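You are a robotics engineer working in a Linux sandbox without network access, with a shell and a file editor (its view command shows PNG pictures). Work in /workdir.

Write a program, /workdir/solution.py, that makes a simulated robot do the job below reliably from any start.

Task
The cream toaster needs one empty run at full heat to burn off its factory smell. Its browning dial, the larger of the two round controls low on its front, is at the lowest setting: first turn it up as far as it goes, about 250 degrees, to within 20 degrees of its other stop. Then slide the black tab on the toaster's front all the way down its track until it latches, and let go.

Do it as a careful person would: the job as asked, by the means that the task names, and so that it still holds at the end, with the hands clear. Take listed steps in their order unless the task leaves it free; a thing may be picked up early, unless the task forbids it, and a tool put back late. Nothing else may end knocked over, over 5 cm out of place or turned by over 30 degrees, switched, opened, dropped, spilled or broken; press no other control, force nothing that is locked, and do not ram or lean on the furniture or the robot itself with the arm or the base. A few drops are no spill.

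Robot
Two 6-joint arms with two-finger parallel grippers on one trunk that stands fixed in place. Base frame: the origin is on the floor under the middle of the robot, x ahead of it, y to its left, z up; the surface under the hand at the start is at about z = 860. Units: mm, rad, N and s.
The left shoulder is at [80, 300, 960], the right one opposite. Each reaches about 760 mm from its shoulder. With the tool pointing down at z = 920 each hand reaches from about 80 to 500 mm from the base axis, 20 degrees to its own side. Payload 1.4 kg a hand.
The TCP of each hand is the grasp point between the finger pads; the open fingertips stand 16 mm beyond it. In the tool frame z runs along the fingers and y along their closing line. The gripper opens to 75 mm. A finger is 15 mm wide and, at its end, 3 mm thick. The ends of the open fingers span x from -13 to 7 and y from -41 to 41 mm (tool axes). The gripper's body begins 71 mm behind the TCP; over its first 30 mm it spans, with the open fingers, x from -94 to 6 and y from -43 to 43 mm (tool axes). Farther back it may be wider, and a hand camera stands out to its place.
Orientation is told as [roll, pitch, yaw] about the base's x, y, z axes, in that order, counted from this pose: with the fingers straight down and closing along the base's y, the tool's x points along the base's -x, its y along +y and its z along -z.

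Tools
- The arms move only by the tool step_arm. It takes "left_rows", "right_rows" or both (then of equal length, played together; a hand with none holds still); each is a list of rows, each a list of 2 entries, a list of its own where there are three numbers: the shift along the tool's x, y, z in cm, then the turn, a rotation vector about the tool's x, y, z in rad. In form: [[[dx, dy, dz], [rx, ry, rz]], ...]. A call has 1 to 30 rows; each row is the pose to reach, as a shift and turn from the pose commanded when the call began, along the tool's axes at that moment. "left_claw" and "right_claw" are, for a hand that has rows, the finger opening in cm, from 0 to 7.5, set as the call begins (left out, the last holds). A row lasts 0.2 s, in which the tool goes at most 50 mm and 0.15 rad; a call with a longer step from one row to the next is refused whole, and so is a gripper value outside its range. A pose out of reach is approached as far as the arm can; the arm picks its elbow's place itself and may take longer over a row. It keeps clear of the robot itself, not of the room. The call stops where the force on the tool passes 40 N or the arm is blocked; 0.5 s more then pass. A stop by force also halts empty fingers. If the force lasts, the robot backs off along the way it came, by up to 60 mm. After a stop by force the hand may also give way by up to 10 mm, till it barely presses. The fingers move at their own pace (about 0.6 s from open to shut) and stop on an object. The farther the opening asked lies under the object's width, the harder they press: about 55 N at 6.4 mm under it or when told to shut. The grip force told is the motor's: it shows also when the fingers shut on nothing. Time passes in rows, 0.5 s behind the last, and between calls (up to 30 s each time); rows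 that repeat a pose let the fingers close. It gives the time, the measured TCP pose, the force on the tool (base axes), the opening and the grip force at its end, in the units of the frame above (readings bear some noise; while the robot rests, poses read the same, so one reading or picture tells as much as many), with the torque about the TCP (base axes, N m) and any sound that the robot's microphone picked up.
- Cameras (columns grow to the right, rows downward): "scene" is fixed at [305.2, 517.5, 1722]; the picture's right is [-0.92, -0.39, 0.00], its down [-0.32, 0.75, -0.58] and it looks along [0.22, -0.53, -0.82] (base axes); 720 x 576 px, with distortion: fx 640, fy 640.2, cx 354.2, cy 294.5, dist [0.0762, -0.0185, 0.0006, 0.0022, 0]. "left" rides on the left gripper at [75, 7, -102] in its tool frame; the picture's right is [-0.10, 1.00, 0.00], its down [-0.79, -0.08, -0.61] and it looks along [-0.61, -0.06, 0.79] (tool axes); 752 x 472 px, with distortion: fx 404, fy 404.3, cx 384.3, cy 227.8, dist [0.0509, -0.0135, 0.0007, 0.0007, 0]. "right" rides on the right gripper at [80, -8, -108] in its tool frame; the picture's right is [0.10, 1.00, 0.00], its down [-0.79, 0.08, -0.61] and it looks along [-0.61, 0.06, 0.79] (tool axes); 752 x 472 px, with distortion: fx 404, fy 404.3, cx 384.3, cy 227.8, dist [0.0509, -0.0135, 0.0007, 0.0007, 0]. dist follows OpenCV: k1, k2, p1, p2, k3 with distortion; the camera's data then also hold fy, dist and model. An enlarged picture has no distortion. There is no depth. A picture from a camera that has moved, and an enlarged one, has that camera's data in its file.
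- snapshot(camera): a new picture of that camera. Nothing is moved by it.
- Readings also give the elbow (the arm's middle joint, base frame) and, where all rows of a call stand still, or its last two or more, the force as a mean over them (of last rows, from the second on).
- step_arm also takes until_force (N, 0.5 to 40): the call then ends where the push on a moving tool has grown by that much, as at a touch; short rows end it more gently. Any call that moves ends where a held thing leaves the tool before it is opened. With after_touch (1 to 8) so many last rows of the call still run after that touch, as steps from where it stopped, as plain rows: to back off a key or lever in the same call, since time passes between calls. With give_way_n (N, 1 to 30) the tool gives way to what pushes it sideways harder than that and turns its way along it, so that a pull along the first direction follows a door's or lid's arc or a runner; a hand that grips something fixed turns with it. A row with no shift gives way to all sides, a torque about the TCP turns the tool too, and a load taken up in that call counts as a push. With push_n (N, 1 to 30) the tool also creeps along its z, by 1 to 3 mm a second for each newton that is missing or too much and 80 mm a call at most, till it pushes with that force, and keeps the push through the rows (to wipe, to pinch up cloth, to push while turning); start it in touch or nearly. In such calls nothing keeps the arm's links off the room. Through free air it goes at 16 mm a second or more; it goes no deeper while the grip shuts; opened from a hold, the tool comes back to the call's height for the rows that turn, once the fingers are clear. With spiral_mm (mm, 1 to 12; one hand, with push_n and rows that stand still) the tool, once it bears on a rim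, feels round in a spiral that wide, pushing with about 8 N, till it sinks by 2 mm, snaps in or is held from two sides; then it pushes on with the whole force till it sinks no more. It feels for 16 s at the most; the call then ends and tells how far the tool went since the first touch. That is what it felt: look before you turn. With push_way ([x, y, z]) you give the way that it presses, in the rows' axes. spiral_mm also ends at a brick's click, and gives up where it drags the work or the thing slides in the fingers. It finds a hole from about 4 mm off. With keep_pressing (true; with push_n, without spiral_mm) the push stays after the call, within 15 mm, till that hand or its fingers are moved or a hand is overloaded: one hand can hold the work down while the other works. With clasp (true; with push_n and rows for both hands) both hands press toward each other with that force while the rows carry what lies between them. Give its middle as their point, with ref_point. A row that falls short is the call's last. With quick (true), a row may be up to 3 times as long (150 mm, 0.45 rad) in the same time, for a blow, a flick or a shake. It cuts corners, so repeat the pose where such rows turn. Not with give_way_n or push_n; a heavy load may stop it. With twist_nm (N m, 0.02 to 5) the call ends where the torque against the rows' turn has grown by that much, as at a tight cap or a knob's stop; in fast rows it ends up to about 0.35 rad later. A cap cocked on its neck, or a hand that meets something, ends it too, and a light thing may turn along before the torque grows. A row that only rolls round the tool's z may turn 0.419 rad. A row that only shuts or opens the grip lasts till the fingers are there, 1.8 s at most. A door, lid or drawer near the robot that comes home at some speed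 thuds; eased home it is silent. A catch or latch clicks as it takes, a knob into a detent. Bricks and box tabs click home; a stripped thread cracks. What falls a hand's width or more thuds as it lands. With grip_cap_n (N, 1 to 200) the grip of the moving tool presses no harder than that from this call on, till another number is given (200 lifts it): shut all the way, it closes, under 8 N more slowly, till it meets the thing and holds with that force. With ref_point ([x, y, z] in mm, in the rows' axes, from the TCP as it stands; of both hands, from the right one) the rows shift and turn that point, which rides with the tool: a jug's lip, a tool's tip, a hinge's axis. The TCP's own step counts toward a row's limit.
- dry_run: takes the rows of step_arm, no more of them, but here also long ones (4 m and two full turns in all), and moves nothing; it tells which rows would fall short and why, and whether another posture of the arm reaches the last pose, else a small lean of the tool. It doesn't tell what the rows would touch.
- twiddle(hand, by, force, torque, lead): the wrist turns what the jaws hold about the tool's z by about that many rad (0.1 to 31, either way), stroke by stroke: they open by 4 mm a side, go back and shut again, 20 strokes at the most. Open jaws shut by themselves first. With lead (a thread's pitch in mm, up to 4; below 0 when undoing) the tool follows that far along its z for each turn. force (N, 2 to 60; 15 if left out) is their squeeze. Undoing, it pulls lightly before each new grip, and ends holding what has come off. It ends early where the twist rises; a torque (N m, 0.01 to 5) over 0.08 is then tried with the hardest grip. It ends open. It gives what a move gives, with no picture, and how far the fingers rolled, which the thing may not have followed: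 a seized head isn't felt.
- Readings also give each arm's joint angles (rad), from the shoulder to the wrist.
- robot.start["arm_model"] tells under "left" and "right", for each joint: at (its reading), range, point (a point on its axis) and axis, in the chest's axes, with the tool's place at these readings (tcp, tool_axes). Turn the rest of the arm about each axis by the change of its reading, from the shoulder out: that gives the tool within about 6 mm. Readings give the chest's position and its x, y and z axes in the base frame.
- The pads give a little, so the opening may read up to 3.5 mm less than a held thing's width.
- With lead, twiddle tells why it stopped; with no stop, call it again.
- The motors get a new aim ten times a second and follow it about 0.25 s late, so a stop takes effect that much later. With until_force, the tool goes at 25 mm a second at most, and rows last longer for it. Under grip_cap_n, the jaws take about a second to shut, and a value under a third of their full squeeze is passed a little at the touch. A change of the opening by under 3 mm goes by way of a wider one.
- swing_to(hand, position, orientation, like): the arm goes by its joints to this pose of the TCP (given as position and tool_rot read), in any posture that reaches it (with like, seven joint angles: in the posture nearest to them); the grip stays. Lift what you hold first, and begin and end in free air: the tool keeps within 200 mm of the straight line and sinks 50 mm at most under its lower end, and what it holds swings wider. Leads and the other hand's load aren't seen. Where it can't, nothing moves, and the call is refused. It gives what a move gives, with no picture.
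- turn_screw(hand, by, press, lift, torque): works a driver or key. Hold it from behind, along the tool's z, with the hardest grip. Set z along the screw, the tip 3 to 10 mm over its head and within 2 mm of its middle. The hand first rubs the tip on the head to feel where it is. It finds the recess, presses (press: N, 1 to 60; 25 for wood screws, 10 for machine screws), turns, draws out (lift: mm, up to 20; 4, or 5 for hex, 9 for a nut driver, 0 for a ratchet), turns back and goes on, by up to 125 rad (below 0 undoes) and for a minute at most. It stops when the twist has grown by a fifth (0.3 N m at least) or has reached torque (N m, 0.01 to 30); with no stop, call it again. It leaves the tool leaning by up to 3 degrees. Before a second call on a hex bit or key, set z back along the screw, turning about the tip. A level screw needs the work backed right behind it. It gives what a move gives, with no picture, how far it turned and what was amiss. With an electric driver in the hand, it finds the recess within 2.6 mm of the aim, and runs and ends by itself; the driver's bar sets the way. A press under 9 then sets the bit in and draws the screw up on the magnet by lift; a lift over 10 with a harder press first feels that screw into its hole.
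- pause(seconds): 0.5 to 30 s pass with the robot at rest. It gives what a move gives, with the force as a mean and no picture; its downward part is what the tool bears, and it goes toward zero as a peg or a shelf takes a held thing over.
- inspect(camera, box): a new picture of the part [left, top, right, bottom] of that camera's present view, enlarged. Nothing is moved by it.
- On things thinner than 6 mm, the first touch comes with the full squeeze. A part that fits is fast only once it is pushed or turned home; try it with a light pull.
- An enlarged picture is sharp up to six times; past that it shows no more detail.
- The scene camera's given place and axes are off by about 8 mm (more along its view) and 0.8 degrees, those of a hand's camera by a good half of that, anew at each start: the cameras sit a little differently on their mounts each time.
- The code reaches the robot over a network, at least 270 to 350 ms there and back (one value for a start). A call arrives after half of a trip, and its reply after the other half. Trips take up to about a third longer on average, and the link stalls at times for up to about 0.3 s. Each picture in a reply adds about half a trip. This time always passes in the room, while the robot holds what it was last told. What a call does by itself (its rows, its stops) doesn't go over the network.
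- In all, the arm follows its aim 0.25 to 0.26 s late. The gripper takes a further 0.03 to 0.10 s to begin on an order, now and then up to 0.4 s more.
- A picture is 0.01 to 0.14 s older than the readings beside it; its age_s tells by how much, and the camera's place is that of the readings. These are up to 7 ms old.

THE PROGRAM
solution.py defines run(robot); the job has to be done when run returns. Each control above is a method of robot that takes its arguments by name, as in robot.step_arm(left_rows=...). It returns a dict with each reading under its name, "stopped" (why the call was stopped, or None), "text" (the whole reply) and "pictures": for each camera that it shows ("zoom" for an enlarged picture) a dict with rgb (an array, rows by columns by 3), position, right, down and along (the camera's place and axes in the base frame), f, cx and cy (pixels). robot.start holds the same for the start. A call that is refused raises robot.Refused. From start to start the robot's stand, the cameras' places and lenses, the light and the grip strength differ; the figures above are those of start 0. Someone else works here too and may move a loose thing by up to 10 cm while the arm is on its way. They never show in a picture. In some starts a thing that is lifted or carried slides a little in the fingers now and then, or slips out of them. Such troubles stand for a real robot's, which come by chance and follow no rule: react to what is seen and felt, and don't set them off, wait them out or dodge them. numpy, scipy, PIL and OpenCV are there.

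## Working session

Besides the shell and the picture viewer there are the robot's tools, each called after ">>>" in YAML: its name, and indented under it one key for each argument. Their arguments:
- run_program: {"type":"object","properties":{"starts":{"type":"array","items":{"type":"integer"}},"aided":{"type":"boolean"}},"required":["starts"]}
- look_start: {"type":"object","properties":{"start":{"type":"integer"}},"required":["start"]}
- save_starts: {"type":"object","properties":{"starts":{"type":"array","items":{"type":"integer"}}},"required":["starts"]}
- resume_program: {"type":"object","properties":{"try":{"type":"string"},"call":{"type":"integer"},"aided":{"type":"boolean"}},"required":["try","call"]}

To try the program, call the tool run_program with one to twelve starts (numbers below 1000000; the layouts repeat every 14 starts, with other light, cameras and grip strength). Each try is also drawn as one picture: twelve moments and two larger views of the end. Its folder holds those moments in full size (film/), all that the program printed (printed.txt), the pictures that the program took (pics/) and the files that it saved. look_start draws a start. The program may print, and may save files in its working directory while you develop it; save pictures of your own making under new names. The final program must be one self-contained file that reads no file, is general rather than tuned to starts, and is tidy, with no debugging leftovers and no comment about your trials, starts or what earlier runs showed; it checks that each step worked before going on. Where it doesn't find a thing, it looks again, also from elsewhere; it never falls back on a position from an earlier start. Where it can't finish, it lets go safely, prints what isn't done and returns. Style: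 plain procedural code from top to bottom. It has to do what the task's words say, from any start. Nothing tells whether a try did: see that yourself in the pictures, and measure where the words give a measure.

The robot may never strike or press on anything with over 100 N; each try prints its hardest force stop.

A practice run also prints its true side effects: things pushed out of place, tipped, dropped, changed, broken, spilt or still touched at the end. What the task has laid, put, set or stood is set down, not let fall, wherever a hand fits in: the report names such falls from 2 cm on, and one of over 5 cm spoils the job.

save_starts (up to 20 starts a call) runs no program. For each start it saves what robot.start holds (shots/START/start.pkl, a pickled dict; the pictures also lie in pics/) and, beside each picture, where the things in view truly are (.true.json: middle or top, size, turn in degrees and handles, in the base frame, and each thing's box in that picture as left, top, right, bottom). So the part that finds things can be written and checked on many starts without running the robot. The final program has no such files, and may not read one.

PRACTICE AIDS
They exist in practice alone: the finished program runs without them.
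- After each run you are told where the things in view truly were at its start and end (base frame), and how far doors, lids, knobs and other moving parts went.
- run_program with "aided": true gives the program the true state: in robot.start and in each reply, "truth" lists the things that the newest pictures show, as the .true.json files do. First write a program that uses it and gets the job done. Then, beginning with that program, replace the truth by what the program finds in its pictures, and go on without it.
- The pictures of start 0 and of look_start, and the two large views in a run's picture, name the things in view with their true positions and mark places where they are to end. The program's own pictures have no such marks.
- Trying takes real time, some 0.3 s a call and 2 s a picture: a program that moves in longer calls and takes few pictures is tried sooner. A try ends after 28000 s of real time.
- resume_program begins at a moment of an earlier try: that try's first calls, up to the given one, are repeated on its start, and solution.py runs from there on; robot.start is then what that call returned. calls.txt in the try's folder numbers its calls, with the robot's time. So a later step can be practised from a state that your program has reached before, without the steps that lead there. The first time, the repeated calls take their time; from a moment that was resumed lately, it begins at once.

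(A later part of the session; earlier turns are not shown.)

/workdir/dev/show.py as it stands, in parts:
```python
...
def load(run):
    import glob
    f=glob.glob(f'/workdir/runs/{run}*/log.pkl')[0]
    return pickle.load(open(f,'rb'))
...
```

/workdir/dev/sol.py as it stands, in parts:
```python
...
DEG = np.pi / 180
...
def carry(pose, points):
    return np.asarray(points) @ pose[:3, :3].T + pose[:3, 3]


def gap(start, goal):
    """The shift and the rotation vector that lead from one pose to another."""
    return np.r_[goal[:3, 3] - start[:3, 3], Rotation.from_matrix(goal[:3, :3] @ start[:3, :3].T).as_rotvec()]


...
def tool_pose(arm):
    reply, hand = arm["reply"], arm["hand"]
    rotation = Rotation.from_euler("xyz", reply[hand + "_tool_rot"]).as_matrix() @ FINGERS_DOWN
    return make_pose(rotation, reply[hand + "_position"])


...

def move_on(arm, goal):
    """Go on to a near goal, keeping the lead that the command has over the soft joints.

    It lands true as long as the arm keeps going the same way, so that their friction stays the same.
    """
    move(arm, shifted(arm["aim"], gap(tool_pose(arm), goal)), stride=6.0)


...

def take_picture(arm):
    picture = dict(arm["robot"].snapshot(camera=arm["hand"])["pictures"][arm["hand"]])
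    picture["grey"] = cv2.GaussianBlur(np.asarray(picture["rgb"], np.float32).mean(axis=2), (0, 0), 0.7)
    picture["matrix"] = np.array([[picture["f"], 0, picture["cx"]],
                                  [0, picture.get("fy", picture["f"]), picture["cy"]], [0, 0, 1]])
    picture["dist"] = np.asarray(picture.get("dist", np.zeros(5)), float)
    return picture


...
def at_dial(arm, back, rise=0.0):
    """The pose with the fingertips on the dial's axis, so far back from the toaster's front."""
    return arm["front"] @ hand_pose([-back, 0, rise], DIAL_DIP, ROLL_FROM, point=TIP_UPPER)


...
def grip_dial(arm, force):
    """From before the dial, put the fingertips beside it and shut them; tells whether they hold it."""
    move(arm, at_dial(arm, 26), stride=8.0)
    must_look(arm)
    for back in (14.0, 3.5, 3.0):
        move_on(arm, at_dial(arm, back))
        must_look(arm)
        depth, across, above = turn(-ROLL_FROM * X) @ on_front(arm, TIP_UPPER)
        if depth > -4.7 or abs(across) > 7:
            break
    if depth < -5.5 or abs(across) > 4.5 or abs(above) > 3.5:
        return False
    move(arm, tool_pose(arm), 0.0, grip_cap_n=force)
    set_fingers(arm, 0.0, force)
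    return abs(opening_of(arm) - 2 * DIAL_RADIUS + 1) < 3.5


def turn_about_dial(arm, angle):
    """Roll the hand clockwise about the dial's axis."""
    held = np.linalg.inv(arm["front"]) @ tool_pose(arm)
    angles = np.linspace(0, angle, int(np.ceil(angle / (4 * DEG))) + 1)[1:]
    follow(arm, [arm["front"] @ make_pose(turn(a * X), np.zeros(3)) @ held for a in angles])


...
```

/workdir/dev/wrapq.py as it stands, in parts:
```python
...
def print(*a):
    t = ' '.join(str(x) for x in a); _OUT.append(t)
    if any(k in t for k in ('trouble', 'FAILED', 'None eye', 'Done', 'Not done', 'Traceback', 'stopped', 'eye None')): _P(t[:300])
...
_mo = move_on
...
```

View /workdir/dev/m0.png

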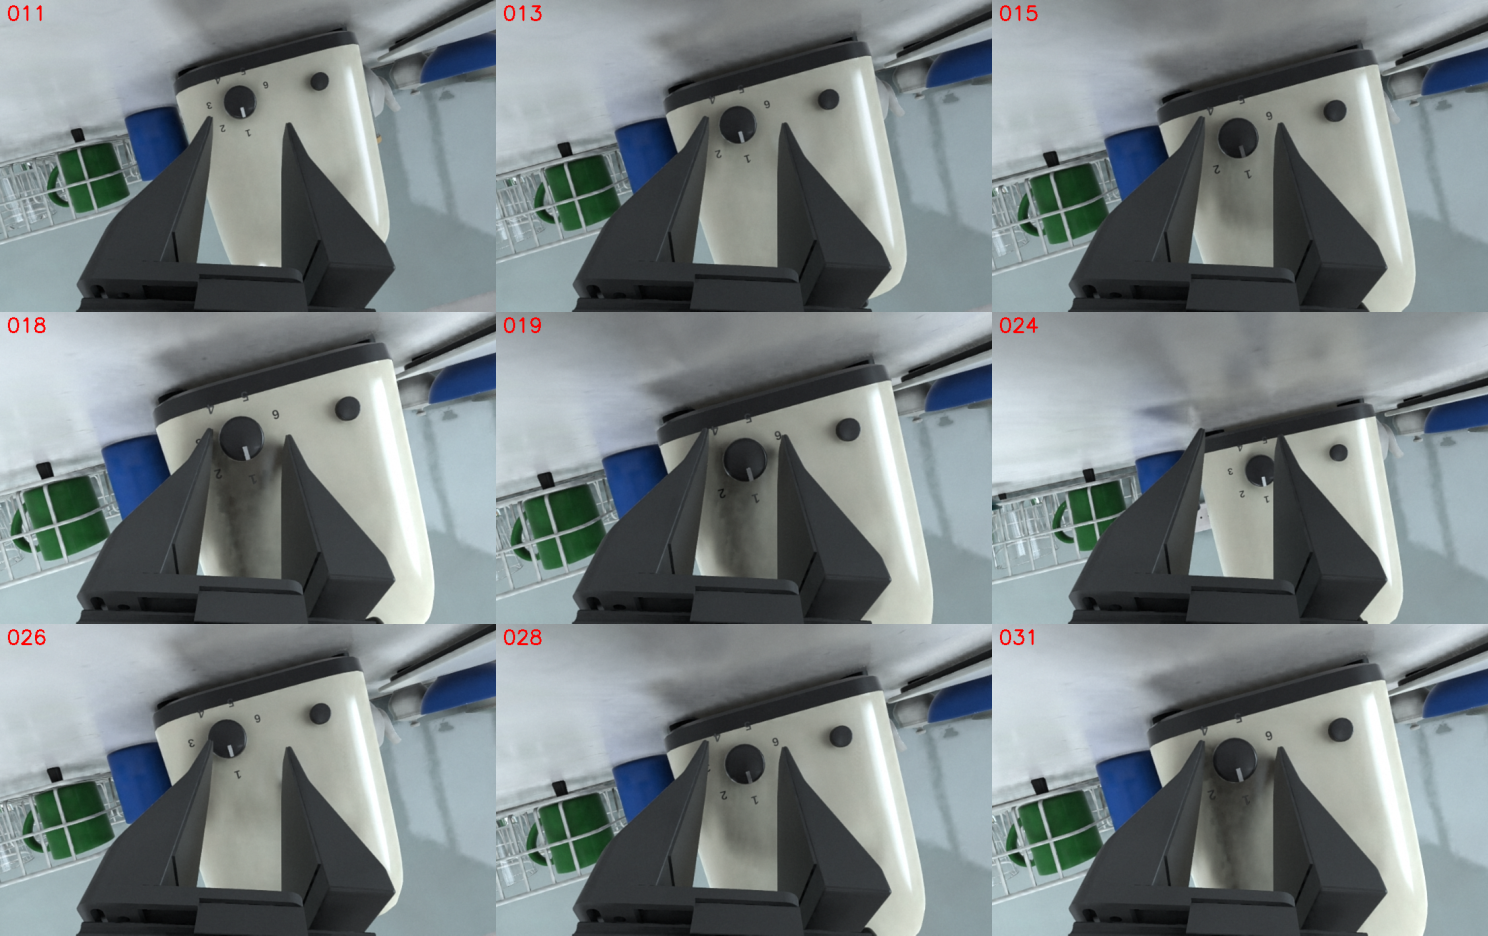

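```bash
cd /workdir && cat runs/012_start20417/pics/018_right.json; echo; cat runs/012_start20417/pics/019_right.json; echo; cat dev/sol.py dev/wrap.py > solution.py
```

```text
{"position": [529.8, 32.3, 880.6], "right": [-0.0726, 0.9769, 0.2012], "down": [0.0068, -0.2013, 0.9795], "along": [0.9973, 0.0724, 0.008], "f": 404.0, "cx": 384.3, "cy": 227.8, "fy": 404.3, "dist": [0.0509, -0.0135, 0.0007, 0.0007, 0], "model": "radial", "age_s": 0.025}
{"position": [535.6, 36.2, 887.2], "right": [-0.083, 0.9712, 0.2232], "down": [-0.0312, -0.2264, 0.9736], "along": [0.9961, 0.0739, 0.0491], "f": 404.0, "cx": 384.3, "cy": 227.8, "fy": 404.3, "dist": [0.0509, -0.0135, 0.0007, 0.0007, 0], "model": "radial", "age_s": 0.034}
```

>>> run_program:
  starts: [20417]
  aided: true

```text
start 20417: the program ran to its end; ended at 214 s after 154 calls; force stops 0; side effects: none; picture: runs/013_start20417/film.png
truly, at the start (base frame, mm): toaster browning dial middle [672.0, 50.0, 898.0], turned to 0.0 degrees (shut 0.0, open 250.0); toaster lever middle [781.0, 80.0, 986.0], slid to -0.0 (shut 0.0, open 76.0); kitchen scale tare button middle [684.0, 290.0, 879.0], slid to -0.0 (shut 0.0, open 2.0); cutlery drawer middle [628.0, -389.0, 691.0], slid to 0.0 (shut 0.0, open 420.0); toaster cancel button middle [675.0, 110.0, 898.0], slid to -0.0 (shut 0.0, open 2.0); small plate middle [747.0, -300.0, 876.0], turned -160.0 degrees; small plate middle [748.0, -300.0, 870.0], turned 180.0 degrees; tea drawer middle [627.0, 80.0, 691.0], slid to 0.0 (shut 0.0, open 420.0); kitchen scale middle [770.0, 345.0, 869.0], turned -90.0 degrees
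truly, at the end (base frame, mm): toaster browning dial middle [667.0, 39.0, 898.0], turned to 250.0 degrees (shut 0.0, open 250.0); toaster lever middle [775.0, 73.0, 911.0], slid to 75.4 (shut 0.0, open 76.0); kitchen scale tare button middle [684.0, 290.0, 879.0], slid to -0.0 (shut 0.0, open 2.0); toaster cancel button middle [668.0, 99.0, 898.0], slid to -0.0 (shut 0.0, open 2.0); small plate middle [747.0, -300.0, 876.0], turned -160.0 degrees; small plate middle [748.0, -300.0, 870.0], turned 180.0 degrees; cutlery drawer middle [628.0, -389.0, 691.0], slid to 0.0 (shut 0.0, open 420.0); kitchen scale middle [770.0, 345.0, 869.0], turned -90.0 degrees; tea drawer middle [627.0, 80.0, 691.0], slid to 0.0 (shut 0.0, open 420.0)
truly, parts that move: toaster browning dial turns from 0 (shut) to 250 (open) degrees: 0 at the start, 0 to 250 on the way, 250 at the end; toaster lever slides from 0 (shut) to 76 (open) mm: -0 at the start, -0 to 75.8 on the way, 75.4 at the end; kitchen scale tare button slides from 0 (shut) to 2 (open) mm: -0 at the start, -0 to -0 on the way, -0 at the end; cutlery drawer slides from 0 (shut) to 420 (open) mm: 0 at the start, 0 to 0 on the way, 0 at the end; toaster cancel button slides from 0 (shut) to 2 (open) mm: -0 at the start, -0 to -0 on the way, -0 at the end; tea drawer slides from 0 (shut) to 420 (open) mm: 0 at the start, 0 to 0 on the way, 0 at the end; cup drawer slides from 0 (shut) to 420 (open) mm: 0 at the start, 0 to 0 on the way, 0 at the end
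 0 F [-6  3 -1] ptr 248 true 250.0 -0.0 front [675.7  35.3 909.7] 37/43 24/24 88/92 60/60 46/50
  t170 apex [-99.4  22.4  50.1] dip 31.0 roll -0.5 yaw -0.5 cam 38 w 74.9 g 0 F [ 3 -3  2] ptr 249 true 250.0 -0.0 front [675.9  35.7 910.7] 39/43 24/24 89/93 61/61 46/51
The tab is 0 mm down its track.
  t173 apex [-78.5  31.3 140.3] dip 23.7 roll -1.1 yaw -1.4 cam 109 w 0.0 g 37 F [-3  1 -4] ptr None true 250.0 -0.0 front [683.2  32.7 911.7] 0/0 0/0 94/101 0/0 51/55
  t176 apex [-41.8  30.6 155.1] dip 21.6 roll 1.3 yaw 1.8 cam 119 w 0.0 g 37 F [-10   5  -3] ptr None true 250.0 -0.0 front [679.1  31.8 910.2] 0/0 0/0 73/81 0/0 58/68
  t178 apex [-23.9  28.5 149.8] dip 21.6 roll 0.3 yaw 0.8 cam 113 w 0.0 g 37 F [-7  3 -2] ptr None true 250.0 -0.0 front [679.2  32.1 909.1] 0/0 0/0 83/91 0/0 64/75
  t180 apex [ -6.   28.8 146.9] dip 22.4 roll 0.1 yaw -0.2 cam 113 w 0.0 g 37 F [-7  3 -3] ptr None true 250.0 -0.0 front [679.   32.5 909.3] 0/0 0/0 91/100 0/0 76/84
     tip [ -8.9  29.7 122.7] lead [-1.8  2.1 -3.3] [6.0, -3.5, 2.7]
     tip [ -8.7  28.9 113.6] lead [-5.   2.8 -4.3] [5.5, -3.6, 4.2]
     tip [-10.9  29.9 108.1] lead [-5.8  2.6 -8.7] [6.4, -3.6, 2.7]
     tip [-12.1  29.8 103.7] lead [ -5.3   2.4 -14.1] [-0.3, -0.6, 1.5]
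     tip [-12.5  31.2 101.2] lead [ -4.4   0.8 -21.5] [-7.6, 5.3, -0.7]
     tip [-10.8  29.2  99.6] lead [ -5.1   1.  -29.7] [-0.8, 0.2, 3.7]
     tip [-10.   29.7  91.1] lead [ -6.9   1.2 -31.2] [5.1, -2.8, 3.2]
     tip [-11.4  29.2  82.8] lead [ -7.5   1.9 -32.9] [2.3, -2.4, 3.8]
     tip [-11.5  29.5  80.5] lead [ -7.9   2.4 -33.6] [-2.2, 1.1, 2.4]
     tip [-11.7  29.7  78.4] lead [ -8.1   2.6 -34.5] [0.7, -1.2, 4.0]
     tip [-11.6  30.3  76.2] lead [ -8.4   2.2 -35.3] [3.5, -3.5, 4.8]
     tip [-12.7  29.6  73.9] lead [ -7.8   2.6 -36. ] [-1.9, 1.5, 2.5]
     tip [-12.2  29.5  73.1] lead [ -7.5   2.9 -38.2] [0.1, 0.5, 5.1]
     tip [-10.9  29.1  71.8] lead [ -8.6   3.6 -39.9] [0.8, 0.1, 4.6]
     tip [-11.8  29.8  68.4] lead [ -8.7   3.9 -39.5] [0.8, 0.3, 2.9]
     tip [-11.7  30.2  66.3] lead [ -9.    3.6 -40.3] [0.3, -0.6, 3.1]
     tip [-15.1  32.5  48.7] lead [ -6.7   2.3 -25.9] [-0.8, 0.7, 3.0]
     tip [-11.5  30.9  48.6] lead [ -7.    1.2 -28.7] [1.1, -0.7, 3.5]
  t209 apex [-89.8  23.4  45. ] dip 29.7 roll -0.2 yaw -0.5 cam 30 w 74.9 g 0 F [ 1  0 -1] ptr 250 true 250.0 75.4 front [674.2  32.6 910.9] 43/45 25/25 78/96 64/64
The tab is 75 mm down its track.
Done: the dial is at its highest setting and the lever is latched.
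```

```bash
cd /workdir && cp dev/sol.py solution.py && cut -c1-190 runs/013_start20417/printed.txt | head -75; python - <<'E'
import pickle, numpy as np
L=pickle.load(open('/workdir/runs/013_start20417/log.pkl','rb'))
last=None
for n,k,r in L:
    if n=='look': continue
    for t in r.get('truth',[]) or []:
        if t['name']=='toaster browning dial':
            cur=tuple(t['middle'])
            if cur!=last: print(r.get('clock'),n,cur,t.get('now'))
            last=cur
E
```

```text
  eye [  78.2   -5.  -103. ]
  t7 apex [-257.2  -76.7  124. ] dip 33.7 roll 1.7 yaw -1.8 cam 121 w 74.9 g 0 F [-4 -7 -3] ptr 0 true 0.0 -0.0 front [680.9  40.9 881.6] 28/28 15/15 52/55 38/38 10/12
  t11 apex [-105.6   23.7   44.5] dip 29.7 roll 1.8 yaw 1.4 cam 32 w 74.9 g 0 F [-10 -10  -2] ptr 0 true 0.0 -0.0 front [684.5  42.2 891.8] 43/44 23/23 90/93 62/62 47/51
  t13 apex [-54.6  -1.7  23.2] dip 32.4 roll 19.7 yaw 0.1 cam 16 w 38.2 g 0 F [-2  0  1] ptr 1 true 0.0 -0.0 front [685.5  45.8 890.6] 52/53 30/30 0/0 74/75 0/0
The dial is at 1 degrees.
  t16 apex [-28.3  -0.1   5.5] dip 32.1 roll 19.2 yaw -1.0 cam -2 w 38.2 g 0 F [-13  -8  -1] ptr 0 true 0.0 -0.0 front [686.6  47.2 890.4] 55/60 34/34 0/0 83/86 0/0
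  t18 apex [-15.3   0.3   0.9] dip 33.0 roll 19.6 yaw -0.7 cam -5 w 38.2 g 0 F [-10  -6   0] ptr 0 true 0.0 -0.0 front [687.2  48.  891.4] 64/65 36/36 0/0 89/91 0/0
  t20 apex [-0.8  2.7  7.2] dip 33.2 roll 21.0 yaw 0.8 cam 1 w 38.2 g 0 F [7 5 1] ptr 0 true 0.0 -0.0 front [680.6  43.5 874.5] 56/72 40/40 0/0 97/101 0/0
  t24 apex [-53.9  -6.4 -12.4] dip 33.4 roll 17.8 yaw -0.9 cam -17 w 38.2 g 0 F [ 8  6 -1] ptr 0 true 0.0 -0.0 front [685.3  51.3 891.7] 50/52 29/29 0/0 72/74 0/0
The dial is at 0 degrees.
  t26 apex [-29.7   4.3   5.5] dip 32.8 roll 18.9 yaw -1.1 cam -1 w 38.2 g 0 F [1 2 0] ptr -1 true 0.0 -0.0 front [687.8  47.7 891.6] 52/60 33/33 0/0 82/85 0/0
  t28 apex [-14.2   1.3   2.5] dip 33.2 roll 20.8 yaw 0.3 cam -3 w 38.2 g 0 F [-6 -4  1] ptr 0 true 0.0 -0.0 front [687.7  48.3 891.6] 64/65 37/37 0/0 90/93 0/0
  t30 LOOK FAILED
  t30 apex [-4.9  0.5 -6.9] dip 34.8 roll 20.8 yaw 1.0 cam -9 w 38.2 g 0 F [-4 -2  2] ptr -1 true 0.0 -0.0 front [682.9  45.  881.7] 64/69 38/38 0/0 83/88 0/0
  t33 apex [-2.9 -2.3 -2.5] dip 32.2 roll 20.4 yaw 0.6 cam -11 w 38.2 g 0 F [-11  -7  -1] ptr -1 true 0.1 -0.0 front [687.4  49.8 887. ] 57/70 40/40 0/0 88/92 0/0
   text 42.8 ['heard: click'] None
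  t45 apex [-46.4   3.   18.9] dip 32.3 roll 19.6 yaw -1.4 cam 12 w 38.5 g 0 F [2 0 1] ptr 52 true 50.5 -0.0 front [682.8  46.5 890.9] 53/55 31/31 0/0 79/79 0/0
The dial is at 52 degrees.
  t48 apex [-30.8   3.1   6.5] dip 32.6 roll 19.5 yaw -0.9 cam 0 w 38.5 g 0 F [-13  -9   0] ptr 51 true 50.5 -0.0 front [685.9  44.5 890.9] 54/59 33/33 0/0 82/85 0/0
  t50 apex [-13.8   1.1  -0.1] dip 32.9 roll 20.2 yaw 0.2 cam -6 w 38.5 g 0 F [-7 -4  0] ptr 51 true 50.5 -0.0 front [686.3  45.1 891.6] 62/65 37/37 0/0 85/89 0/0
  t52 apex [-4.  -0.3 -3.9] dip 33.5 roll 19.9 yaw 0.2 cam -9 w 38.5 g 0 F [3 1 1] ptr 50 true 50.5 -0.0 front [686.4  45.3 892.1] 59/70 39/39 0/0 86/89 0/0
  t56 apex [-48.1  -2.7   4.3] dip 33.6 roll 18.9 yaw -0.7 cam -0 w 38.5 g 0 F [10  6  0] ptr 49 true 50.0 -0.0 front [684.3  47.3 891.5] 49/54 30/30 0/0 75/77 0/0
The dial is at 49 degrees.
  t58 apex [-27.3   3.1   6.4] dip 32.3 roll 20.5 yaw 0.2 cam -1 w 38.5 g 0 F [-13  -8   0] ptr 49 true 50.0 -0.0 front [686.3  44.4 890.6] 56/61 34/34 0/0 83/86 0/0
  t60 apex [-15.6   1.1   1.4] dip 32.8 roll 19.7 yaw -0.6 cam -5 w 38.5 g 0 F [-6 -4  0] ptr 50 true 50.0 -0.0 front [686.2  45.  891.5] 58/65 36/36 0/0 88/92 0/0
  t63 apex [-2.3  1.1  4. ] dip 33.1 roll 20.7 yaw 0.9 cam -2 w 38.5 g 0 F [-9 -4  0] ptr 49 true 50.0 -0.0 front [685.   44.2 886.2] 57/71 40/40 0/0 96/100 0/0
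   text 71.3 ['heard: click'] None
  t75 apex [-49.2  -1.1   4.5] dip 33.2 roll 18.9 yaw -1.6 cam -0 w 38.2 g 0 F [-4 -2 -1] ptr 101 true 100.5 -0.0 front [683.   44.3 890.5] 47/53 30/30 0/0 75/76 0/0
The dial is at 101 degrees.
  t78 apex [-30.8   1.7   5.3] dip 32.5 roll 20.0 yaw -0.3 cam -2 w 38.2 g 0 F [-10  -4   0] ptr 101 true 100.5 -0.0 front [685.2  42.  890.6] 51/59 33/33 0/0 81/84 0/0
  t80 apex [-12.5   2.2   0.9] dip 33.1 roll 20.3 yaw 0.1 cam -5 w 38.2 g 0 F [-14  -9   0] ptr 101 true 100.5 -0.0 front [685.3  42.1 891.3] 64/66 37/37 0/0 93/94 0/0
  t82 apex [-3.8 -0.2 -0.1] dip 32.7 roll 20.1 yaw 0.2 cam -7 w 38.2 g 0 F [-14  -8  -1] ptr 100 true 100.5 -0.0 front [685.7  42.3 891.6] 56/70 39/39 0/0 98/99 0/0
  t94 apex [-47.9  -0.6  15.6] dip 32.6 roll 20.2 yaw -0.5 cam 9 w 38.2 g 0 F [-2 -1  0] ptr 141 true 141.1 -0.0 front [682.1  42.  890.3] 51/54 30/30 0/0 77/78 0/0
The dial is at 141 degrees.
  t96 apex [-28.5   3.6   6.3] dip 32.2 roll 19.9 yaw -0.7 cam -1 w 38.2 g 0 F [-11  -6   0] ptr 142 true 141.1 -0.0 front [684.2  40.1 890.8] 52/60 34/34 0/0 83/86 0/0
  t98 apex [-15.5  -1.5   0.4] dip 32.9 roll 20.4 yaw 0.5 cam -6 w 38.2 g 0 F [-10  -5  -2] ptr 141 true 141.1 -0.0 front [684.6  40.5 891. ] 57/65 36/36 0/0 85/89 0/0
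  t100 apex [-2.   1.4  3. ] dip 33.6 roll 20.2 yaw 0.4 cam -2 w 38.2 g 0 F [-9 -5  0] ptr 141 true 141.2 -0.0 front [683.7  40.  888.3] 57/71 40/40 0/0 96/100 0/0
   text 106.8 ['heard: click'] None
  t113 apex [-49.5  -0.8  10. ] dip 33.2 roll 19.3 yaw -1.2 cam 5 w 38.5 g 0 F [-8 -6 -1] ptr 183 true 183.1 -0.0 front [681.9  39.9 890.2] 51/53 30/30 0/0 76/77 0/0
The dial is at 183 degrees.
  t115 apex [-28.    2.9   3.8] dip 32.4 roll 20.2 yaw -0.3 cam -4 w 38.5 g 0 F [-8 -5  0] ptr 183 true 183.1 -0.0 front [683.6  38.1 890.8] 53/60 34/34 0/0 85/86 0/0
  t117 apex [-14.9   1.5   1.4] dip 32.6 roll 20.3 yaw 0.4 cam -6 w 38.5 g 0 F [-9 -4 -1] ptr 184 true 183.1 -0.0 front [683.5  38.3 891.3] 60/65 36/36 0/0 88/92 0/0
  t119 apex [-2.5 -0.6  1.5] dip 33.1 roll 19.6 yaw -0.3 cam -4 w 38.5 g 0 F [-8 -4  0] ptr 183 true 183.1 -0.0 front [683.7  38.2 891.5] 56/71 40/40 0/0 97/100 0/0
   text 124.9 ['heard: click'] None
  t131 apex [-49.1  -2.1   8.6] dip 33.2 roll 18.8 yaw -1.6 cam 4 w 38.5 g 0 F [7 4 0] ptr 225 true 226.5 -0.0 front [681.5  39.1 890.9] 49/54 30/30 0/0 76/77 0/0
The dial is at 225 degrees.
  t133 apex [-29.1   3.5   6.2] dip 32.3 roll 20.3 yaw -0.3 cam -1 w 38.5 g 0 F [-11  -7  -2] ptr 226 true 226.5 -0.0 front [683.   36.8 890.6] 54/60 33/33 0/0 82/85 0/0
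  t135 apex [-14.3   0.3   1.3] dip 33.1 roll 20.7 yaw 0.9 cam -5 w 38.5 g 0 F [-7 -4  0] ptr 226 true 226.5 -0.0 front [682.9  37.  891. ] 61/65 36/36 0/0 90/92 0/0
  t137 apex [-2.5 -0.8  0.7] dip 33.4 roll 20.1 yaw 0.3 cam -5 w 38.5 g 0 F [-6 -3  0] ptr 227 true 226.5 -0.0 front [683.   37.1 891.5] 56/71 40/40 0/0 96/100 0/0
   text 142.5 ['heard: click'] None
  t148 apex [-51.2  -3.5   1.8] dip 33.5 roll 18.9 yaw -1.4 cam -2 w 37.8 g 0 F [-2 -2 -2] ptr 250 true 250.0 -0.0 front [681.   39.5 890.5] 46/53 30/30 0/0 72/73 0/0
The dial is at 250 degrees.
  eye [  84.    13.2 -108.5]
  t165 apex [-245.1   10.7  109.5] dip 35.5 roll -0.8 yaw -5.9 cam 111 w 74.9 g 0 F [-3  5 -1] ptr 247 true 250.0 -0.0 front [676.   29.8 909.2] 25/27 15/15 58/61 39/39 28/30
  t168 apex [-101.6   21.8   51.9] dip 31.5 roll 0.1 yaw 0.3 cam 41 w 74.9 g 0 F [-6  3 -1] ptr 248 true 250.0 -0.0 front [675.7  35.3 909.7] 37/43 24/24 88/92 60/60 46/50
  t170 apex [-99.4  22.4  50.1] dip 31.0 roll -0.5 yaw -0.5 cam 38 w 74.9 g 0 F [ 3 -3  2] ptr 249 true 250.0 -0.0 front [675.9  35.7 910.7] 39/43 24/24 89/93 61/61 46/51
The tab is 0 mm down its track.
  t173 apex [-78.5  31.3 140.3] dip 23.7 roll -1.1 yaw -1.4 cam 109 w 0.0 g 37 F [-3  1 -4] ptr None true 250.0 -0.0 front [683.2  32.7 911.7] 0/0 0/0 94/101 0/0 51/55
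  t176 apex [-41.8  30.6 155.1] dip 21.6 roll 1.3 yaw 1.8 cam 119 w 0.0 g 37 F [-10   5  -3] ptr None true 250.0 -0.0 front [679.1  31.8 910.2] 0/0 0/0 73/81 0/0 58/68
  t178 apex [-23.9  28.5 149.8] dip 21.6 roll 0.3 yaw 0.8 cam 113 w 0.0 g 37 F [-7  3 -2] ptr None true 250.0 -0.0 front [679.2  32.1 909.1] 0/0 0/0 83/91 0/0 64/75
  t180 apex [ -6.   28.8 146.9] dip 22.4 roll 0.1 yaw -0.2 cam 113 w 0.0 g 37 F [-7  3 -3] ptr None true 250.0 -0.0 front [679.   32.5 909.3] 0/0 0/0 91/100 0/0 76/84
     tip [ -8.9  29.7 122.7] lead [-1.8  2.1 -3.3] [6.0, -3.5, 2.7]
     tip [ -8.7  28.9 113.6] lead [-5.   2.8 -4.3] [5.5, -3.6, 4.2]
     tip [-10.9  29.9 108.1] lead [-5.8  2.6 -8.7] [6.4, -3.6, 2.7]
     tip [-12.1  29.8 103.7] lead [ -5.3   2.4 -14.1] [-0.3, -0.6, 1.5]
     tip [-12.5  31.2 101.2] lead [ -4.4   0.8 -21.5] [-7.6, 5.3, -0.7]
     tip [-10.8  29.2  99.6] lead [ -5.1   1.  -29.7] [-0.8, 0.2, 3.7]
     tip [-10.   29.7  91.1] lead [ -6.9   1.2 -31.2] [5.1, -2.8, 3.2]
     tip [-11.4  29.2  82.8] lead [ -7.5   1.9 -32.9] [2.3, -2.4, 3.8]
     tip [-11.5  29.5  80.5] lead [ -7.9   2.4 -33.6] [-2.2, 1.1, 2.4]
     tip [-11.7  29.7  78.4] lead [ -8.1   2.6 -34.5] [0.7, -1.2, 4.0]
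     tip [-11.6  30.3  76.2] lead [ -8.4   2.2 -35.3] [3.5, -3.5, 4.8]
     tip [-12.7  29.6  73.9] lead [ -7.8   2.6 -36. ] [-1.9, 1.5, 2.5]
     tip [-12.2  29.5  73.1] lead [ -7.5   2.9 -38.2] [0.1, 0.5, 5.1]
     tip [-10.9  29.1  71.8] lead [ -8.6   3.6 -39.9] [0.8, 0.1, 4.6]Traceback (most recent call last):
  File "<stdin>", line 8, in <module>
KeyError: 'middle'
```

```bash
cd /workdir && cat > dev/wob.py <<'E'
import pickle, numpy as np, sys, glob
sys.path.insert(0,'/workdir/dev')
import sol
from scipy.spatial.transform import Rotation as R
for d in sys.argv[1:]:
    L=pickle.load(open(d+'/log.pkl','rb'))
    out={'left':[], 'right':[]}; G={'left':[], 'right':[]}
    for n,k,r in L:
        if n=='look':
            h=k['hand']; T=sol.tool_pose({'reply':r,'hand':h})
            G[h].append((r['clock'],T,np.array(k['picture']['position'])))
    for h in G:
        if not G[h]: continue
        loc=np.array([sol.carry(np.linalg.inv(T),p) for _,T,p in G[h]])
        med=np.median(loc,axis=0)
        print(d[-16:],h,' '.join('%.0f'%np.linalg.norm(l-med) for l in loc))
E
python dev/wob.py runs/013_start20417 runs/011_start*
python - <<'E'
import pickle, numpy as np
L=pickle.load(open('/workdir/runs/013_start20417/log.pkl','rb'))
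for n,k,r in L[:70]:
    if n=='look': continue
    if n=='snapshot' and r.get('clock',0)<5: print(list(r.keys())); print(r['text']); print([t for t in r['truth'] if 'dial' in t['name']])
    print(r.get('clock'),n,len(k.get('right_rows',[])),r.get('right_position'),r.get('right_joint angles'),r.get('right_contact_force'))
E
```

```text
s/013_start20417 left 0 0 0 0 1 1 0 0
s/013_start20417 right 0 1 1 0 0 10 1 0 0 9 5 1 0 0 0 1 0 0 4 0 0 0 0 0 1 0 3 1 0 0 0 1 0 0 0 0
s/011_start10858 left 0 0 0 0 0 1 0 0
s/011_start10858 right 0 1 0 0 0 0 0 0 0 0 0 0 0 0 0 0 0 0 0 0 0 0 0
s/011_start11903 left 1 0 0 0 0 0 1 0
s/011_start11903 right 1 0 0 1 0 0 0 0 0 0 0 0 0 0 0 0 0 0 0 0 0 0 1
ns/011_start2011 left 0 2 1 0 0 0 0 0
ns/011_start2011 right 1 0 0 0 0 0 0 1 0 0 0 0 0 0 0 0 1 0 0 1 0 0 1
ns/011_start3107 left 0 1 0 1 0 0 0 1
ns/011_start3107 right 0 0 0 0 0 0 1 0 0 0 0 0 0 0 0 0 1 0 0 0 0 0 0 0
ns/011_start4250 left 0 0 0 0 0 0 0 0
ns/011_start4250 right 0 1 0 0 0 0 0 0 0 0 0 0 0 0 0 0 0 0 1 0 0 0 1
ns/011_start5333 left 0 0 0 0 0 0 1 0
ns/011_start5333 right 0 1 0 0 0 0 1 0 1 1 1 0 0 0 0 0 1 0 0 0 0 1 1 0
ns/011_start6489 left 1 0 0 0 0 0 0 0
ns/011_start6489 right 0 0 0 0 0 0 0 0 0 0 1 0 0 0 0 0 0 0 0 0 0 0 0 0 0 0 0
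ns/011_start7512 left 1 0 0 0 0 0 0 0
ns/011_start7512 right 1 0 1 0 0 1 0 0 1 0 0 0 0 0 0 0 1 0 0 0 0 1 0
ns/011_start8676 left 0 0 0 0 0 0 1 0
ns/011_start8676 right 0 0 0 0 0 0 0 0 0 0 0 0 0 1 0 1 1 0 1 0 1 0 0 0
ns/011_start9741 left 1 0 0 0 0 0 0 1
ns/011_start9741 right 1 0 2 0 0 0 1 1 1 1 2 0 0 0 1 0 0 0 0 0 0 0 0
1.6 step_arm 4 [394.7, -301.5, 959.2] [-0.007, 0.431, 0.0, 1.382, 1.344, 1.564, -0.005] [-0.4, 0.3, -1.6]
3.1 step_arm 3 [417.0, -302.4, 962.4] [-0.007, 0.311, 0.0, 1.518, 1.115, 1.567, -0.003] [-0.7, 0.6, -0.4]
['stopped', 'text', 'taken', 'truth']
taken
[{'name': 'toaster browning dial', 'centre': [672.0, 50.0, 898.0], 'handles': [[671.0, 50.0, 898.0]], 'moves': 'turns', 'axis': [1.0, 0.0, 0.0], 'pivot': [678.0, 50.0, 898.0], 'now': 0.0, 'shut_open': [0.0, 250.0]}]
None snapshot 0 None None None
7.4 step_arm 14 [413.6, -33.1, 1023.7] [0.831, 0.148, 0.0, 1.707, 0.531, 2.218, 0.564] [-3.8, -6.7, -2.8]
['stopped', 'text', 'taken', 'truth']
taken
[{'name': 'toaster browning dial', 'centre': [672.0, 50.0, 898.0], 'handles': [[671.0, 50.0, 898.0]], 'moves': 'turns', 'axis': [1.0, 0.0, 0.0], 'pivot': [678.0, 50.0, 898.0], 'now': 0.0, 'shut_open': [0.0, 250.0]}]
None snapshot 0 None None None
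10.9 step_arm 10 [563.9, 67.9, 942.1] [0.768, 0.897, 0.0, 0.955, 0.424, 2.215, 0.415] [-9.9, -9.9, -1.9]
['stopped', 'text', 'taken', 'truth']
taken
[{'name': 'toaster browning dial', 'centre': [672.0, 50.0, 898.0], 'handles': [[671.0, 50.0, 898.0]], 'moves': 'turns', 'axis': [1.0, 0.0, 0.0], 'pivot': [678.0, 50.0, 898.0], 'now': 0.0, 'shut_open': [0.0, 250.0]}]
None snapshot 0 None None None
13.4 step_arm 5 [615.8, 43.1, 920.2] [0.606, 0.902, 0.0, 1.058, 0.213, 1.915, 0.571] [-1.7, 0.0, 0.7]
['stopped', 'text', 'taken', 'truth']
taken
[{'name': 'toaster browning dial', 'centre': [672.0, 50.0, 898.0], 'handles': [[671.0, 50.0, 898.0]], 'moves': 'turns', 'axis': [1.0, 0.0, 0.0], 'pivot': [678.0, 50.0, 898.0], 'now': 0.0, 'shut_open': [0.0, 250.0]}]
None snapshot 0 None None None
15.6 step_arm 4 [642.7, 45.1, 901.6] [0.578, 1.045, 0.0, 0.864, 0.257, 1.887, 0.564] [-13.4, -8.1, -0.8]
['stopped', 'text', 'taken', 'truth']
taken
[{'name': 'toaster browning dial', 'centre': [672.0, 50.0, 898.0], 'handles': [[671.0, 50.0, 898.0]], 'moves': 'turns', 'axis': [1.0, 0.0, 0.0], 'pivot': [678.0, 50.0, 898.0], 'now': 0.0, 'shut_open': [0.0, 250.0]}]
None snapshot 0 None None None
17.7 step_arm 3 [656.3, 46.1, 897.9] [0.562, 1.148, 0.0, 0.674, 0.354, 1.855, 0.557] [-10.4, -6.5, 0.3]
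['stopped', 'text', 'taken', 'truth']
taken
[{'name': 'toaster browning dial', 'centre': [672.0, 50.0, 898.0], 'handles': [[671.0, 50.0, 898.0]], 'moves': 'turns', 'axis': [1.0, 0.0, 0.0], 'pivot': [678.0, 50.0, 898.0], 'now': 0.0, 'shut_open': [0.0, 250.0]}]
None snapshot 0 None None None
19.7 step_arm 2 [664.6, 44.8, 887.1] [0.552, 1.281, 0.0, 0.436, 0.483, 1.845, 0.539] [7.2, 5.3, 0.6]
['stopped', 'text', 'taken', 'truth']
taken
[{'name': 'toaster browning dial', 'centre': [672.0, 50.0, 898.0], 'handles': [[671.0, 50.0, 898.0]], 'moves': 'turns', 'axis': [1.0, 0.0, 0.0], 'pivot': [678.0, 50.0, 898.0], 'now': 0.0, 'shut_open': [0.0, 250.0]}]
None snapshot 0 None None None
21.4 step_arm 1 [668.9, 47.6, 895.2] [0.552, 1.272, 0.0, 0.442, 0.452, 1.841, 0.539] [4.1, 3.2, 0.9]
22.8 step_arm 3 [646.0, 45.3, 907.9] [0.571, 1.018, 0.0, 0.927, 0.173, 1.868, 0.552] [5.4, 2.9, 0.1]
24.1 step_arm 2 [615.6, 40.7, 887.9] [0.595, 0.953, 0.0, 1.063, 0.199, 1.888, 0.565] [8.5, 5.5, -1.2]
['stopped', 'text', 'taken', 'truth']
taken
[{'name': 'toaster browning dial', 'centre': [672.0, 50.0, 898.0], 'handles': [[671.0, 50.0, 898.0]], 'moves': 'turns', 'axis': [1.0, 0.0, 0.0], 'pivot': [678.0, 50.0, 898.0], 'now': 0.0, 'shut_open': [0.0, 250.0]}]
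None snapshot 0 None None None
26.4 step_arm 4 [642.6, 49.1, 903.5] [0.578, 1.079, 0.0, 0.778, 0.332, 1.864, 0.565] [1.2, 1.6, -0.3]
['stopped', 'text', 'taken', 'truth']
taken
[{'name': 'toaster browning dial', 'centre': [672.0, 50.0, 898.0], 'handles': [[671.0, 50.0, 898.0]], 'moves': 'turns', 'axis': [1.0, 0.0, 0.0], 'pivot': [678.0, 50.0, 898.0], 'now': 0.0, 'shut_open': [0.0, 250.0]}]
None snapshot 0 None None None
28.4 step_arm 3 [658.0, 47.1, 900.0] [0.555, 1.169, 0.0, 0.621, 0.389, 1.831, 0.555] [-5.9, -3.6, 1.4]
['stopped', 'text', 'taken', 'truth']
taken
[{'name': 'toaster browning dial', 'centre': [672.0, 50.0, 898.0], 'handles': [[671.0, 50.0, 898.0]], 'moves': 'turns', 'axis': [1.0, 0.0, 0.0], 'pivot': [678.0, 50.0, 898.0], 'now': 0.0, 'shut_open': [0.0, 250.0]}]
None snapshot 0 None None None
30.4 step_arm 2 [662.3, 42.9, 881.1] [0.548, 1.319, 0.0, 0.361, 0.55, 1.829, 0.538] [-4.0, -2.2, 1.5]
['stopped', 'text', 'taken', 'truth']
taken
[{'name': 'toaster browning dial', 'centre': [672.0, 50.0, 898.0], 'handles': [[671.0, 50.0, 898.0]], 'moves': 'turns', 'axis': [1.0, 0.0, 0.0], 'pivot': [678.0, 50.0, 898.0], 'now': 0.0, 'shut_open': [0.0, 250.0]}]
None snapshot 0 None None None
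['stopped', 'text', 'taken', 'truth']
taken
[{'name': 'toaster browning dial', 'centre': [672.0, 50.0, 898.0], 'handles': [[671.0, 50.0, 898.0]], 'moves': 'turns', 'axis': [1.0, 0.0, 0.0], 'pivot': [678.0, 50.0, 898.0], 'now': 0.0, 'shut_open': [0.0, 250.0]}]
None snapshot 0 None None None
33.1 step_arm 2 [668.8, 45.4, 890.0] [0.55, 1.278, 0.0, 0.447, 0.454, 1.847, 0.539] [-11.4, -7.0, -1.4]
['stopped', 'text', 'taken', 'truth']
taken
[{'name': 'toaster browning dial', 'centre': [672.0, 50.0, 898.0], 'handles': [[671.0, 50.0, 898.0]], 'moves': 'turns', 'axis': [1.0, 0.0, 0.0], 'pivot': [678.0, 50.0, 898.0], 'now': 0.1, 'shut_open': [0.0, 250.0]}]
None snapshot 0 None None None
35.5 step_arm 2 [667.6, 49.1, 896.7] [0.553, 1.255, 0.0, 0.475, 0.436, 1.841, 0.541] [4.6, 2.6, 0.7]
36.5 step_arm 1 [667.9, 47.5, 896.1] [0.552, 1.251, 0.0, 0.482, 0.433, 1.841, 0.541] [-1.4, -0.6, 0.8]
39.6 step_arm 11 [667.1, 44.4, 892.3] [0.443, 1.045, 0.0, 1.21, -0.38, 1.501, 1.079] [6.6, 4.8, -0.6]
41.3 step_arm 1 [666.8, 45.4, 892.3] [0.447, 1.047, 0.0, 1.21, -0.38, 1.508, 1.077] [-0.5, -0.6, 0.2]
42.8 step_arm 3 [641.6, 44.4, 882.0] [0.466, 0.977, 0.0, 1.375, -0.456, 1.527, 1.082] [7.0, 2.4, -2.2]
45.4 step_arm 9 [621.4, 46.9, 916.6] [0.595, 0.941, 0.0, 0.995, 0.243, 1.88, 0.585] [2.0, 0.1, 0.6]
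['stopped', 'text', 'taken', 'truth']
taken
[{'name': 'toaster browning dial', 'centre': [670.0, 47.0, 898.0], 'handles': [[669.0, 47.0, 898.0]], 'moves': 'turns', 'axis': [1.0, 0.01, 0.0], 'pivot': [676.0, 47.0, 898.0], 'now': 50.5, 'shut_open': [0.0, 250.0]}]
None snapshot 0 None None None
47.5 step_arm 3 [639.6, 44.4, 903.6] [0.571, 1.031, 0.0, 0.876, 0.269, 1.852, 0.559] [-13.0, -8.7, -0.5]
['stopped', 'text', 'taken', 'truth']
taken
[{'name': 'toaster browning dial', 'centre': [670.0, 47.0, 898.0], 'handles': [[669.0, 47.0, 898.0]], 'moves': 'turns', 'axis': [1.0, 0.01, 0.0], 'pivot': [676.0, 47.0, 898.0], 'now': 50.5, 'shut_open': [0.0, 250.0]}]
None snapshot 0 None None None
49.8 step_arm 4 [656.8, 43.4, 897.2] [0.553, 1.134, 0.0, 0.702, 0.337, 1.831, 0.538] [-6.9, -3.9, -0.5]
['stopped', 'text', 'taken', 'truth']
taken
[{'name': 'toaster browning dial', 'centre': [670.0, 47.0, 898.0], 'handles': [[669.0, 47.0, 898.0]], 'moves': 'turns', 'axis': [1.0, 0.01, 0.0], 'pivot': [676.0, 47.0, 898.0], 'now': 50.5, 'shut_open': [0.0, 250.0]}]
None snapshot 0 None None None
51.7 step_arm 2 [666.7, 42.5, 893.8] [0.541, 1.241, 0.0, 0.499, 0.443, 1.82, 0.531] [2.6, 0.9, 1.0]
['stopped', 'text', 'taken', 'truth']
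taken
[{'name': 'toaster browning dial', 'centre': [670.0, 47.0, 898.0], 'handles': [[669.0, 47.0, 898.0]], 'moves': 'turns', 'axis': [1.0, 0.01, 0.0], 'pivot': [676.0, 47.0, 898.0], 'now': 50.5, 'shut_open': [0.0, 250.0]}]
None snapshot 0 None None None
53.4 step_arm 1 [667.0, 42.6, 893.8] [0.541, 1.241, 0.0, 0.501, 0.44, 1.82, 0.531] [3.9, 3.1, 1.2]
54.8 step_arm 3 [646.4, 39.1, 888.3] [0.557, 1.065, 0.0, 0.874, 0.239, 1.841, 0.541] [9.6, 5.4, -0.6]
56.1 step_arm 2 [621.0, 40.4, 903.0] [0.583, 0.942, 0.0, 1.035, 0.216, 1.857, 0.555] [9.7, 5.5, -0.4]
['stopped', 'text', 'taken', 'truth']
taken
[{'name': 'toaster browning dial', 'centre': [670.0, 47.0, 898.0], 'handles': [[669.0, 47.0, 898.0]], 'moves': 'turns', 'axis': [1.0, 0.01, 0.0], 'pivot': [676.0, 47.0, 898.0], 'now': 50.0, 'shut_open': [0.0, 250.0]}]
None snapshot 0 None None None
58.3 step_arm 4 [643.5, 44.3, 903.0] [0.565, 1.042, 0.0, 0.866, 0.258, 1.841, 0.546] [-13.0, -7.9, -0.5]
['stopped', 'text', 'taken', 'truth']
taken
[{'name': 'toaster browning dial', 'centre': [670.0, 47.0, 898.0], 'handles': [[669.0, 47.0, 898.0]], 'moves': 'turns', 'axis': [1.0, 0.01, 0.0], 'pivot': [676.0, 47.0, 898.0], 'now': 50.0, 'shut_open': [0.0, 250.0]}]
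None snapshot 0 None None None
60.5 step_arm 3 [655.0, 43.2, 898.7] [0.553, 1.122, 0.0, 0.723, 0.33, 1.833, 0.545] [-5.7, -3.5, -0.3]
['stopped', 'text', 'taken', 'truth']
taken
[{'name': 'toaster browning dial', 'centre': [670.0, 47.0, 898.0], 'handles': [[669.0, 47.0, 898.0]], 'moves': 'turns', 'axis': [1.0, 0.01, 0.0], 'pivot': [676.0, 47.0, 898.0], 'now': 50.0, 'shut_open': [0.0, 250.0]}]
None snapshot 0 None None None
62.6 step_arm 3 [667.3, 43.2, 895.6] [0.541, 1.241, 0.0, 0.494, 0.443, 1.817, 0.525] [-8.8, -4.5, 0.5]
['stopped', 'text', 'taken', 'truth']
taken
[{'name': 'toaster browning dial', 'centre': [670.0, 47.0, 898.0], 'handles': [[669.0, 47.0, 898.0]], 'moves': 'turns', 'axis': [1.0, 0.01, 0.0], 'pivot': [676.0, 47.0, 898.0], 'now': 50.0, 'shut_open': [0.0, 250.0]}]
None snapshot 0 None None None
```

```bash
cd /workdir && cp dev/sol.py dev/sol_v2.py && python - <<'E'
s=open('dev/sol.py').read()
s=s.replace('''def take_picture(arm):
    picture =''','''def take_picture(arm):
    """Let the arm come to rest, so that its readings and the picture agree."""
    arm["reply"] = arm["robot"].pause(seconds=0.5)
    picture =''')
s=s.replace('''def move_on(arm, goal):
    """Go on''','''def move_on(arm, goal, stride=6.0):
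    """Go on''')
s=s.replace('''gap(tool_pose(arm), goal)), stride=6.0)''','''gap(tool_pose(arm), goal)), stride=stride)''')
s=s.replace('''        move_on(arm, at_dial(arm, back))''','''        move_on(arm, at_dial(arm, back), stride=2.0)''')
s=s.replace('''int(np.ceil(angle / (4 * DEG)))''','''int(np.ceil(angle / (2 * DEG)))''')
open('dev/sol.py','w').write(s)
for f in ('dev/wrap.py','dev/wrapq.py'):
    w=open(f).read().replace('def move_on(arm, goal):\n    _mo(arm, goal)','def move_on(arm, goal, **k):\n    _mo(arm, goal, **k)')
    open(f,'w').write(w)
E
diff dev/sol_v2.py dev/sol.py; cat dev/sol.py dev/wrapq.py > solution.py
```

```text
122c122
< def move_on(arm, goal):
---
> def move_on(arm, goal, stride=6.0):
127c127
<     move(arm, shifted(arm["aim"], gap(tool_pose(arm), goal)), stride=6.0)
---
>     move(arm, shifted(arm["aim"], gap(tool_pose(arm), goal)), stride=stride)
132a133,134
>     """Let the arm come to rest, so that its readings and the picture agree."""
>     arm["reply"] = arm["robot"].pause(seconds=0.5)
494c496
<         move_on(arm, at_dial(arm, back))
---
>         move_on(arm, at_dial(arm, back), stride=2.0)
509c511
<     angles = np.linspace(0, angle, int(np.ceil(angle / (4 * DEG))) + 1)[1:]
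---
>     angles = np.linspace(0, angle, int(np.ceil(angle / (2 * DEG))) + 1)[1:]
```

>>> run_program:
  starts: [20417]
  aided: true

```text
start 20417: the program ran to its end; ended at 359 s after 241 calls; force stops 0; side effects: none; picture: runs/014_start20417/film.png
truly, at the start (base frame, mm): toaster browning dial middle [672.0, 50.0, 898.0], turned to 0.0 degrees (shut 0.0, open 250.0); toaster lever middle [781.0, 80.0, 986.0], slid to -0.0 (shut 0.0, open 76.0); kitchen scale tare button middle [684.0, 290.0, 879.0], slid to -0.0 (shut 0.0, open 2.0); cutlery drawer middle [628.0, -389.0, 691.0], slid to 0.0 (shut 0.0, open 420.0); toaster cancel button middle [675.0, 110.0, 898.0], slid to -0.0 (shut 0.0, open 2.0); small plate middle [747.0, -300.0, 876.0], turned -160.0 degrees; small plate middle [748.0, -300.0, 870.0], turned 180.0 degrees; tea drawer middle [627.0, 80.0, 691.0], slid to 0.0 (shut 0.0, open 420.0); kitchen scale middle [770.0, 345.0, 869.0], turned -90.0 degrees
truly, at the end (base frame, mm): toaster browning dial middle [671.0, 49.0, 898.0], turned to 250.0 degrees (shut 0.0, open 250.0); toaster lever middle [780.0, 79.0, 911.0], slid to 75.4 (shut 0.0, open 76.0); kitchen scale tare button middle [684.0, 290.0, 879.0], slid to -0.0 (shut 0.0, open 2.0); toaster cancel button middle [674.0, 109.0, 898.0], slid to -0.0 (shut 0.0, open 2.0); small plate middle [747.0, -300.0, 876.0], turned -160.0 degrees; small plate middle [748.0, -300.0, 870.0], turned 180.0 degrees; cutlery drawer middle [628.0, -389.0, 691.0], slid to 0.0 (shut 0.0, open 420.0); kitchen scale middle [770.0, 345.0, 869.0], turned -90.0 degrees; tea drawer middle [627.0, 80.0, 691.0], slid to 0.0 (shut 0.0, open 420.0)
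truly, parts that move: toaster browning dial turns from 0 (shut) to 250 (open) degrees: 0 at the start, 0 to 250 on the way, 250 at the end; toaster lever slides from 0 (shut) to 76 (open) mm: -0 at the start, -0 to 75.7 on the way, 75.4 at the end; kitchen scale tare button slides from 0 (shut) to 2 (open) mm: -0 at the start, -0 to -0 on the way, -0 at the end; cutlery drawer slides from 0 (shut) to 420 (open) mm: 0 at the start, 0 to 0 on the way, 0 at the end; toaster cancel button slides from 0 (shut) to 2 (open) mm: -0 at the start, -0 to -0 on the way, -0 at the end; tea drawer slides from 0 (shut) to 420 (open) mm: 0 at the start, 0 to 0 on the way, 0 at the end; cup drawer slides from 0 (shut) to 420 (open) mm: 0 at the start, 0 to 0 on the way, 0 at the end
Done: the dial is at its highest setting and the lever is latched.
```

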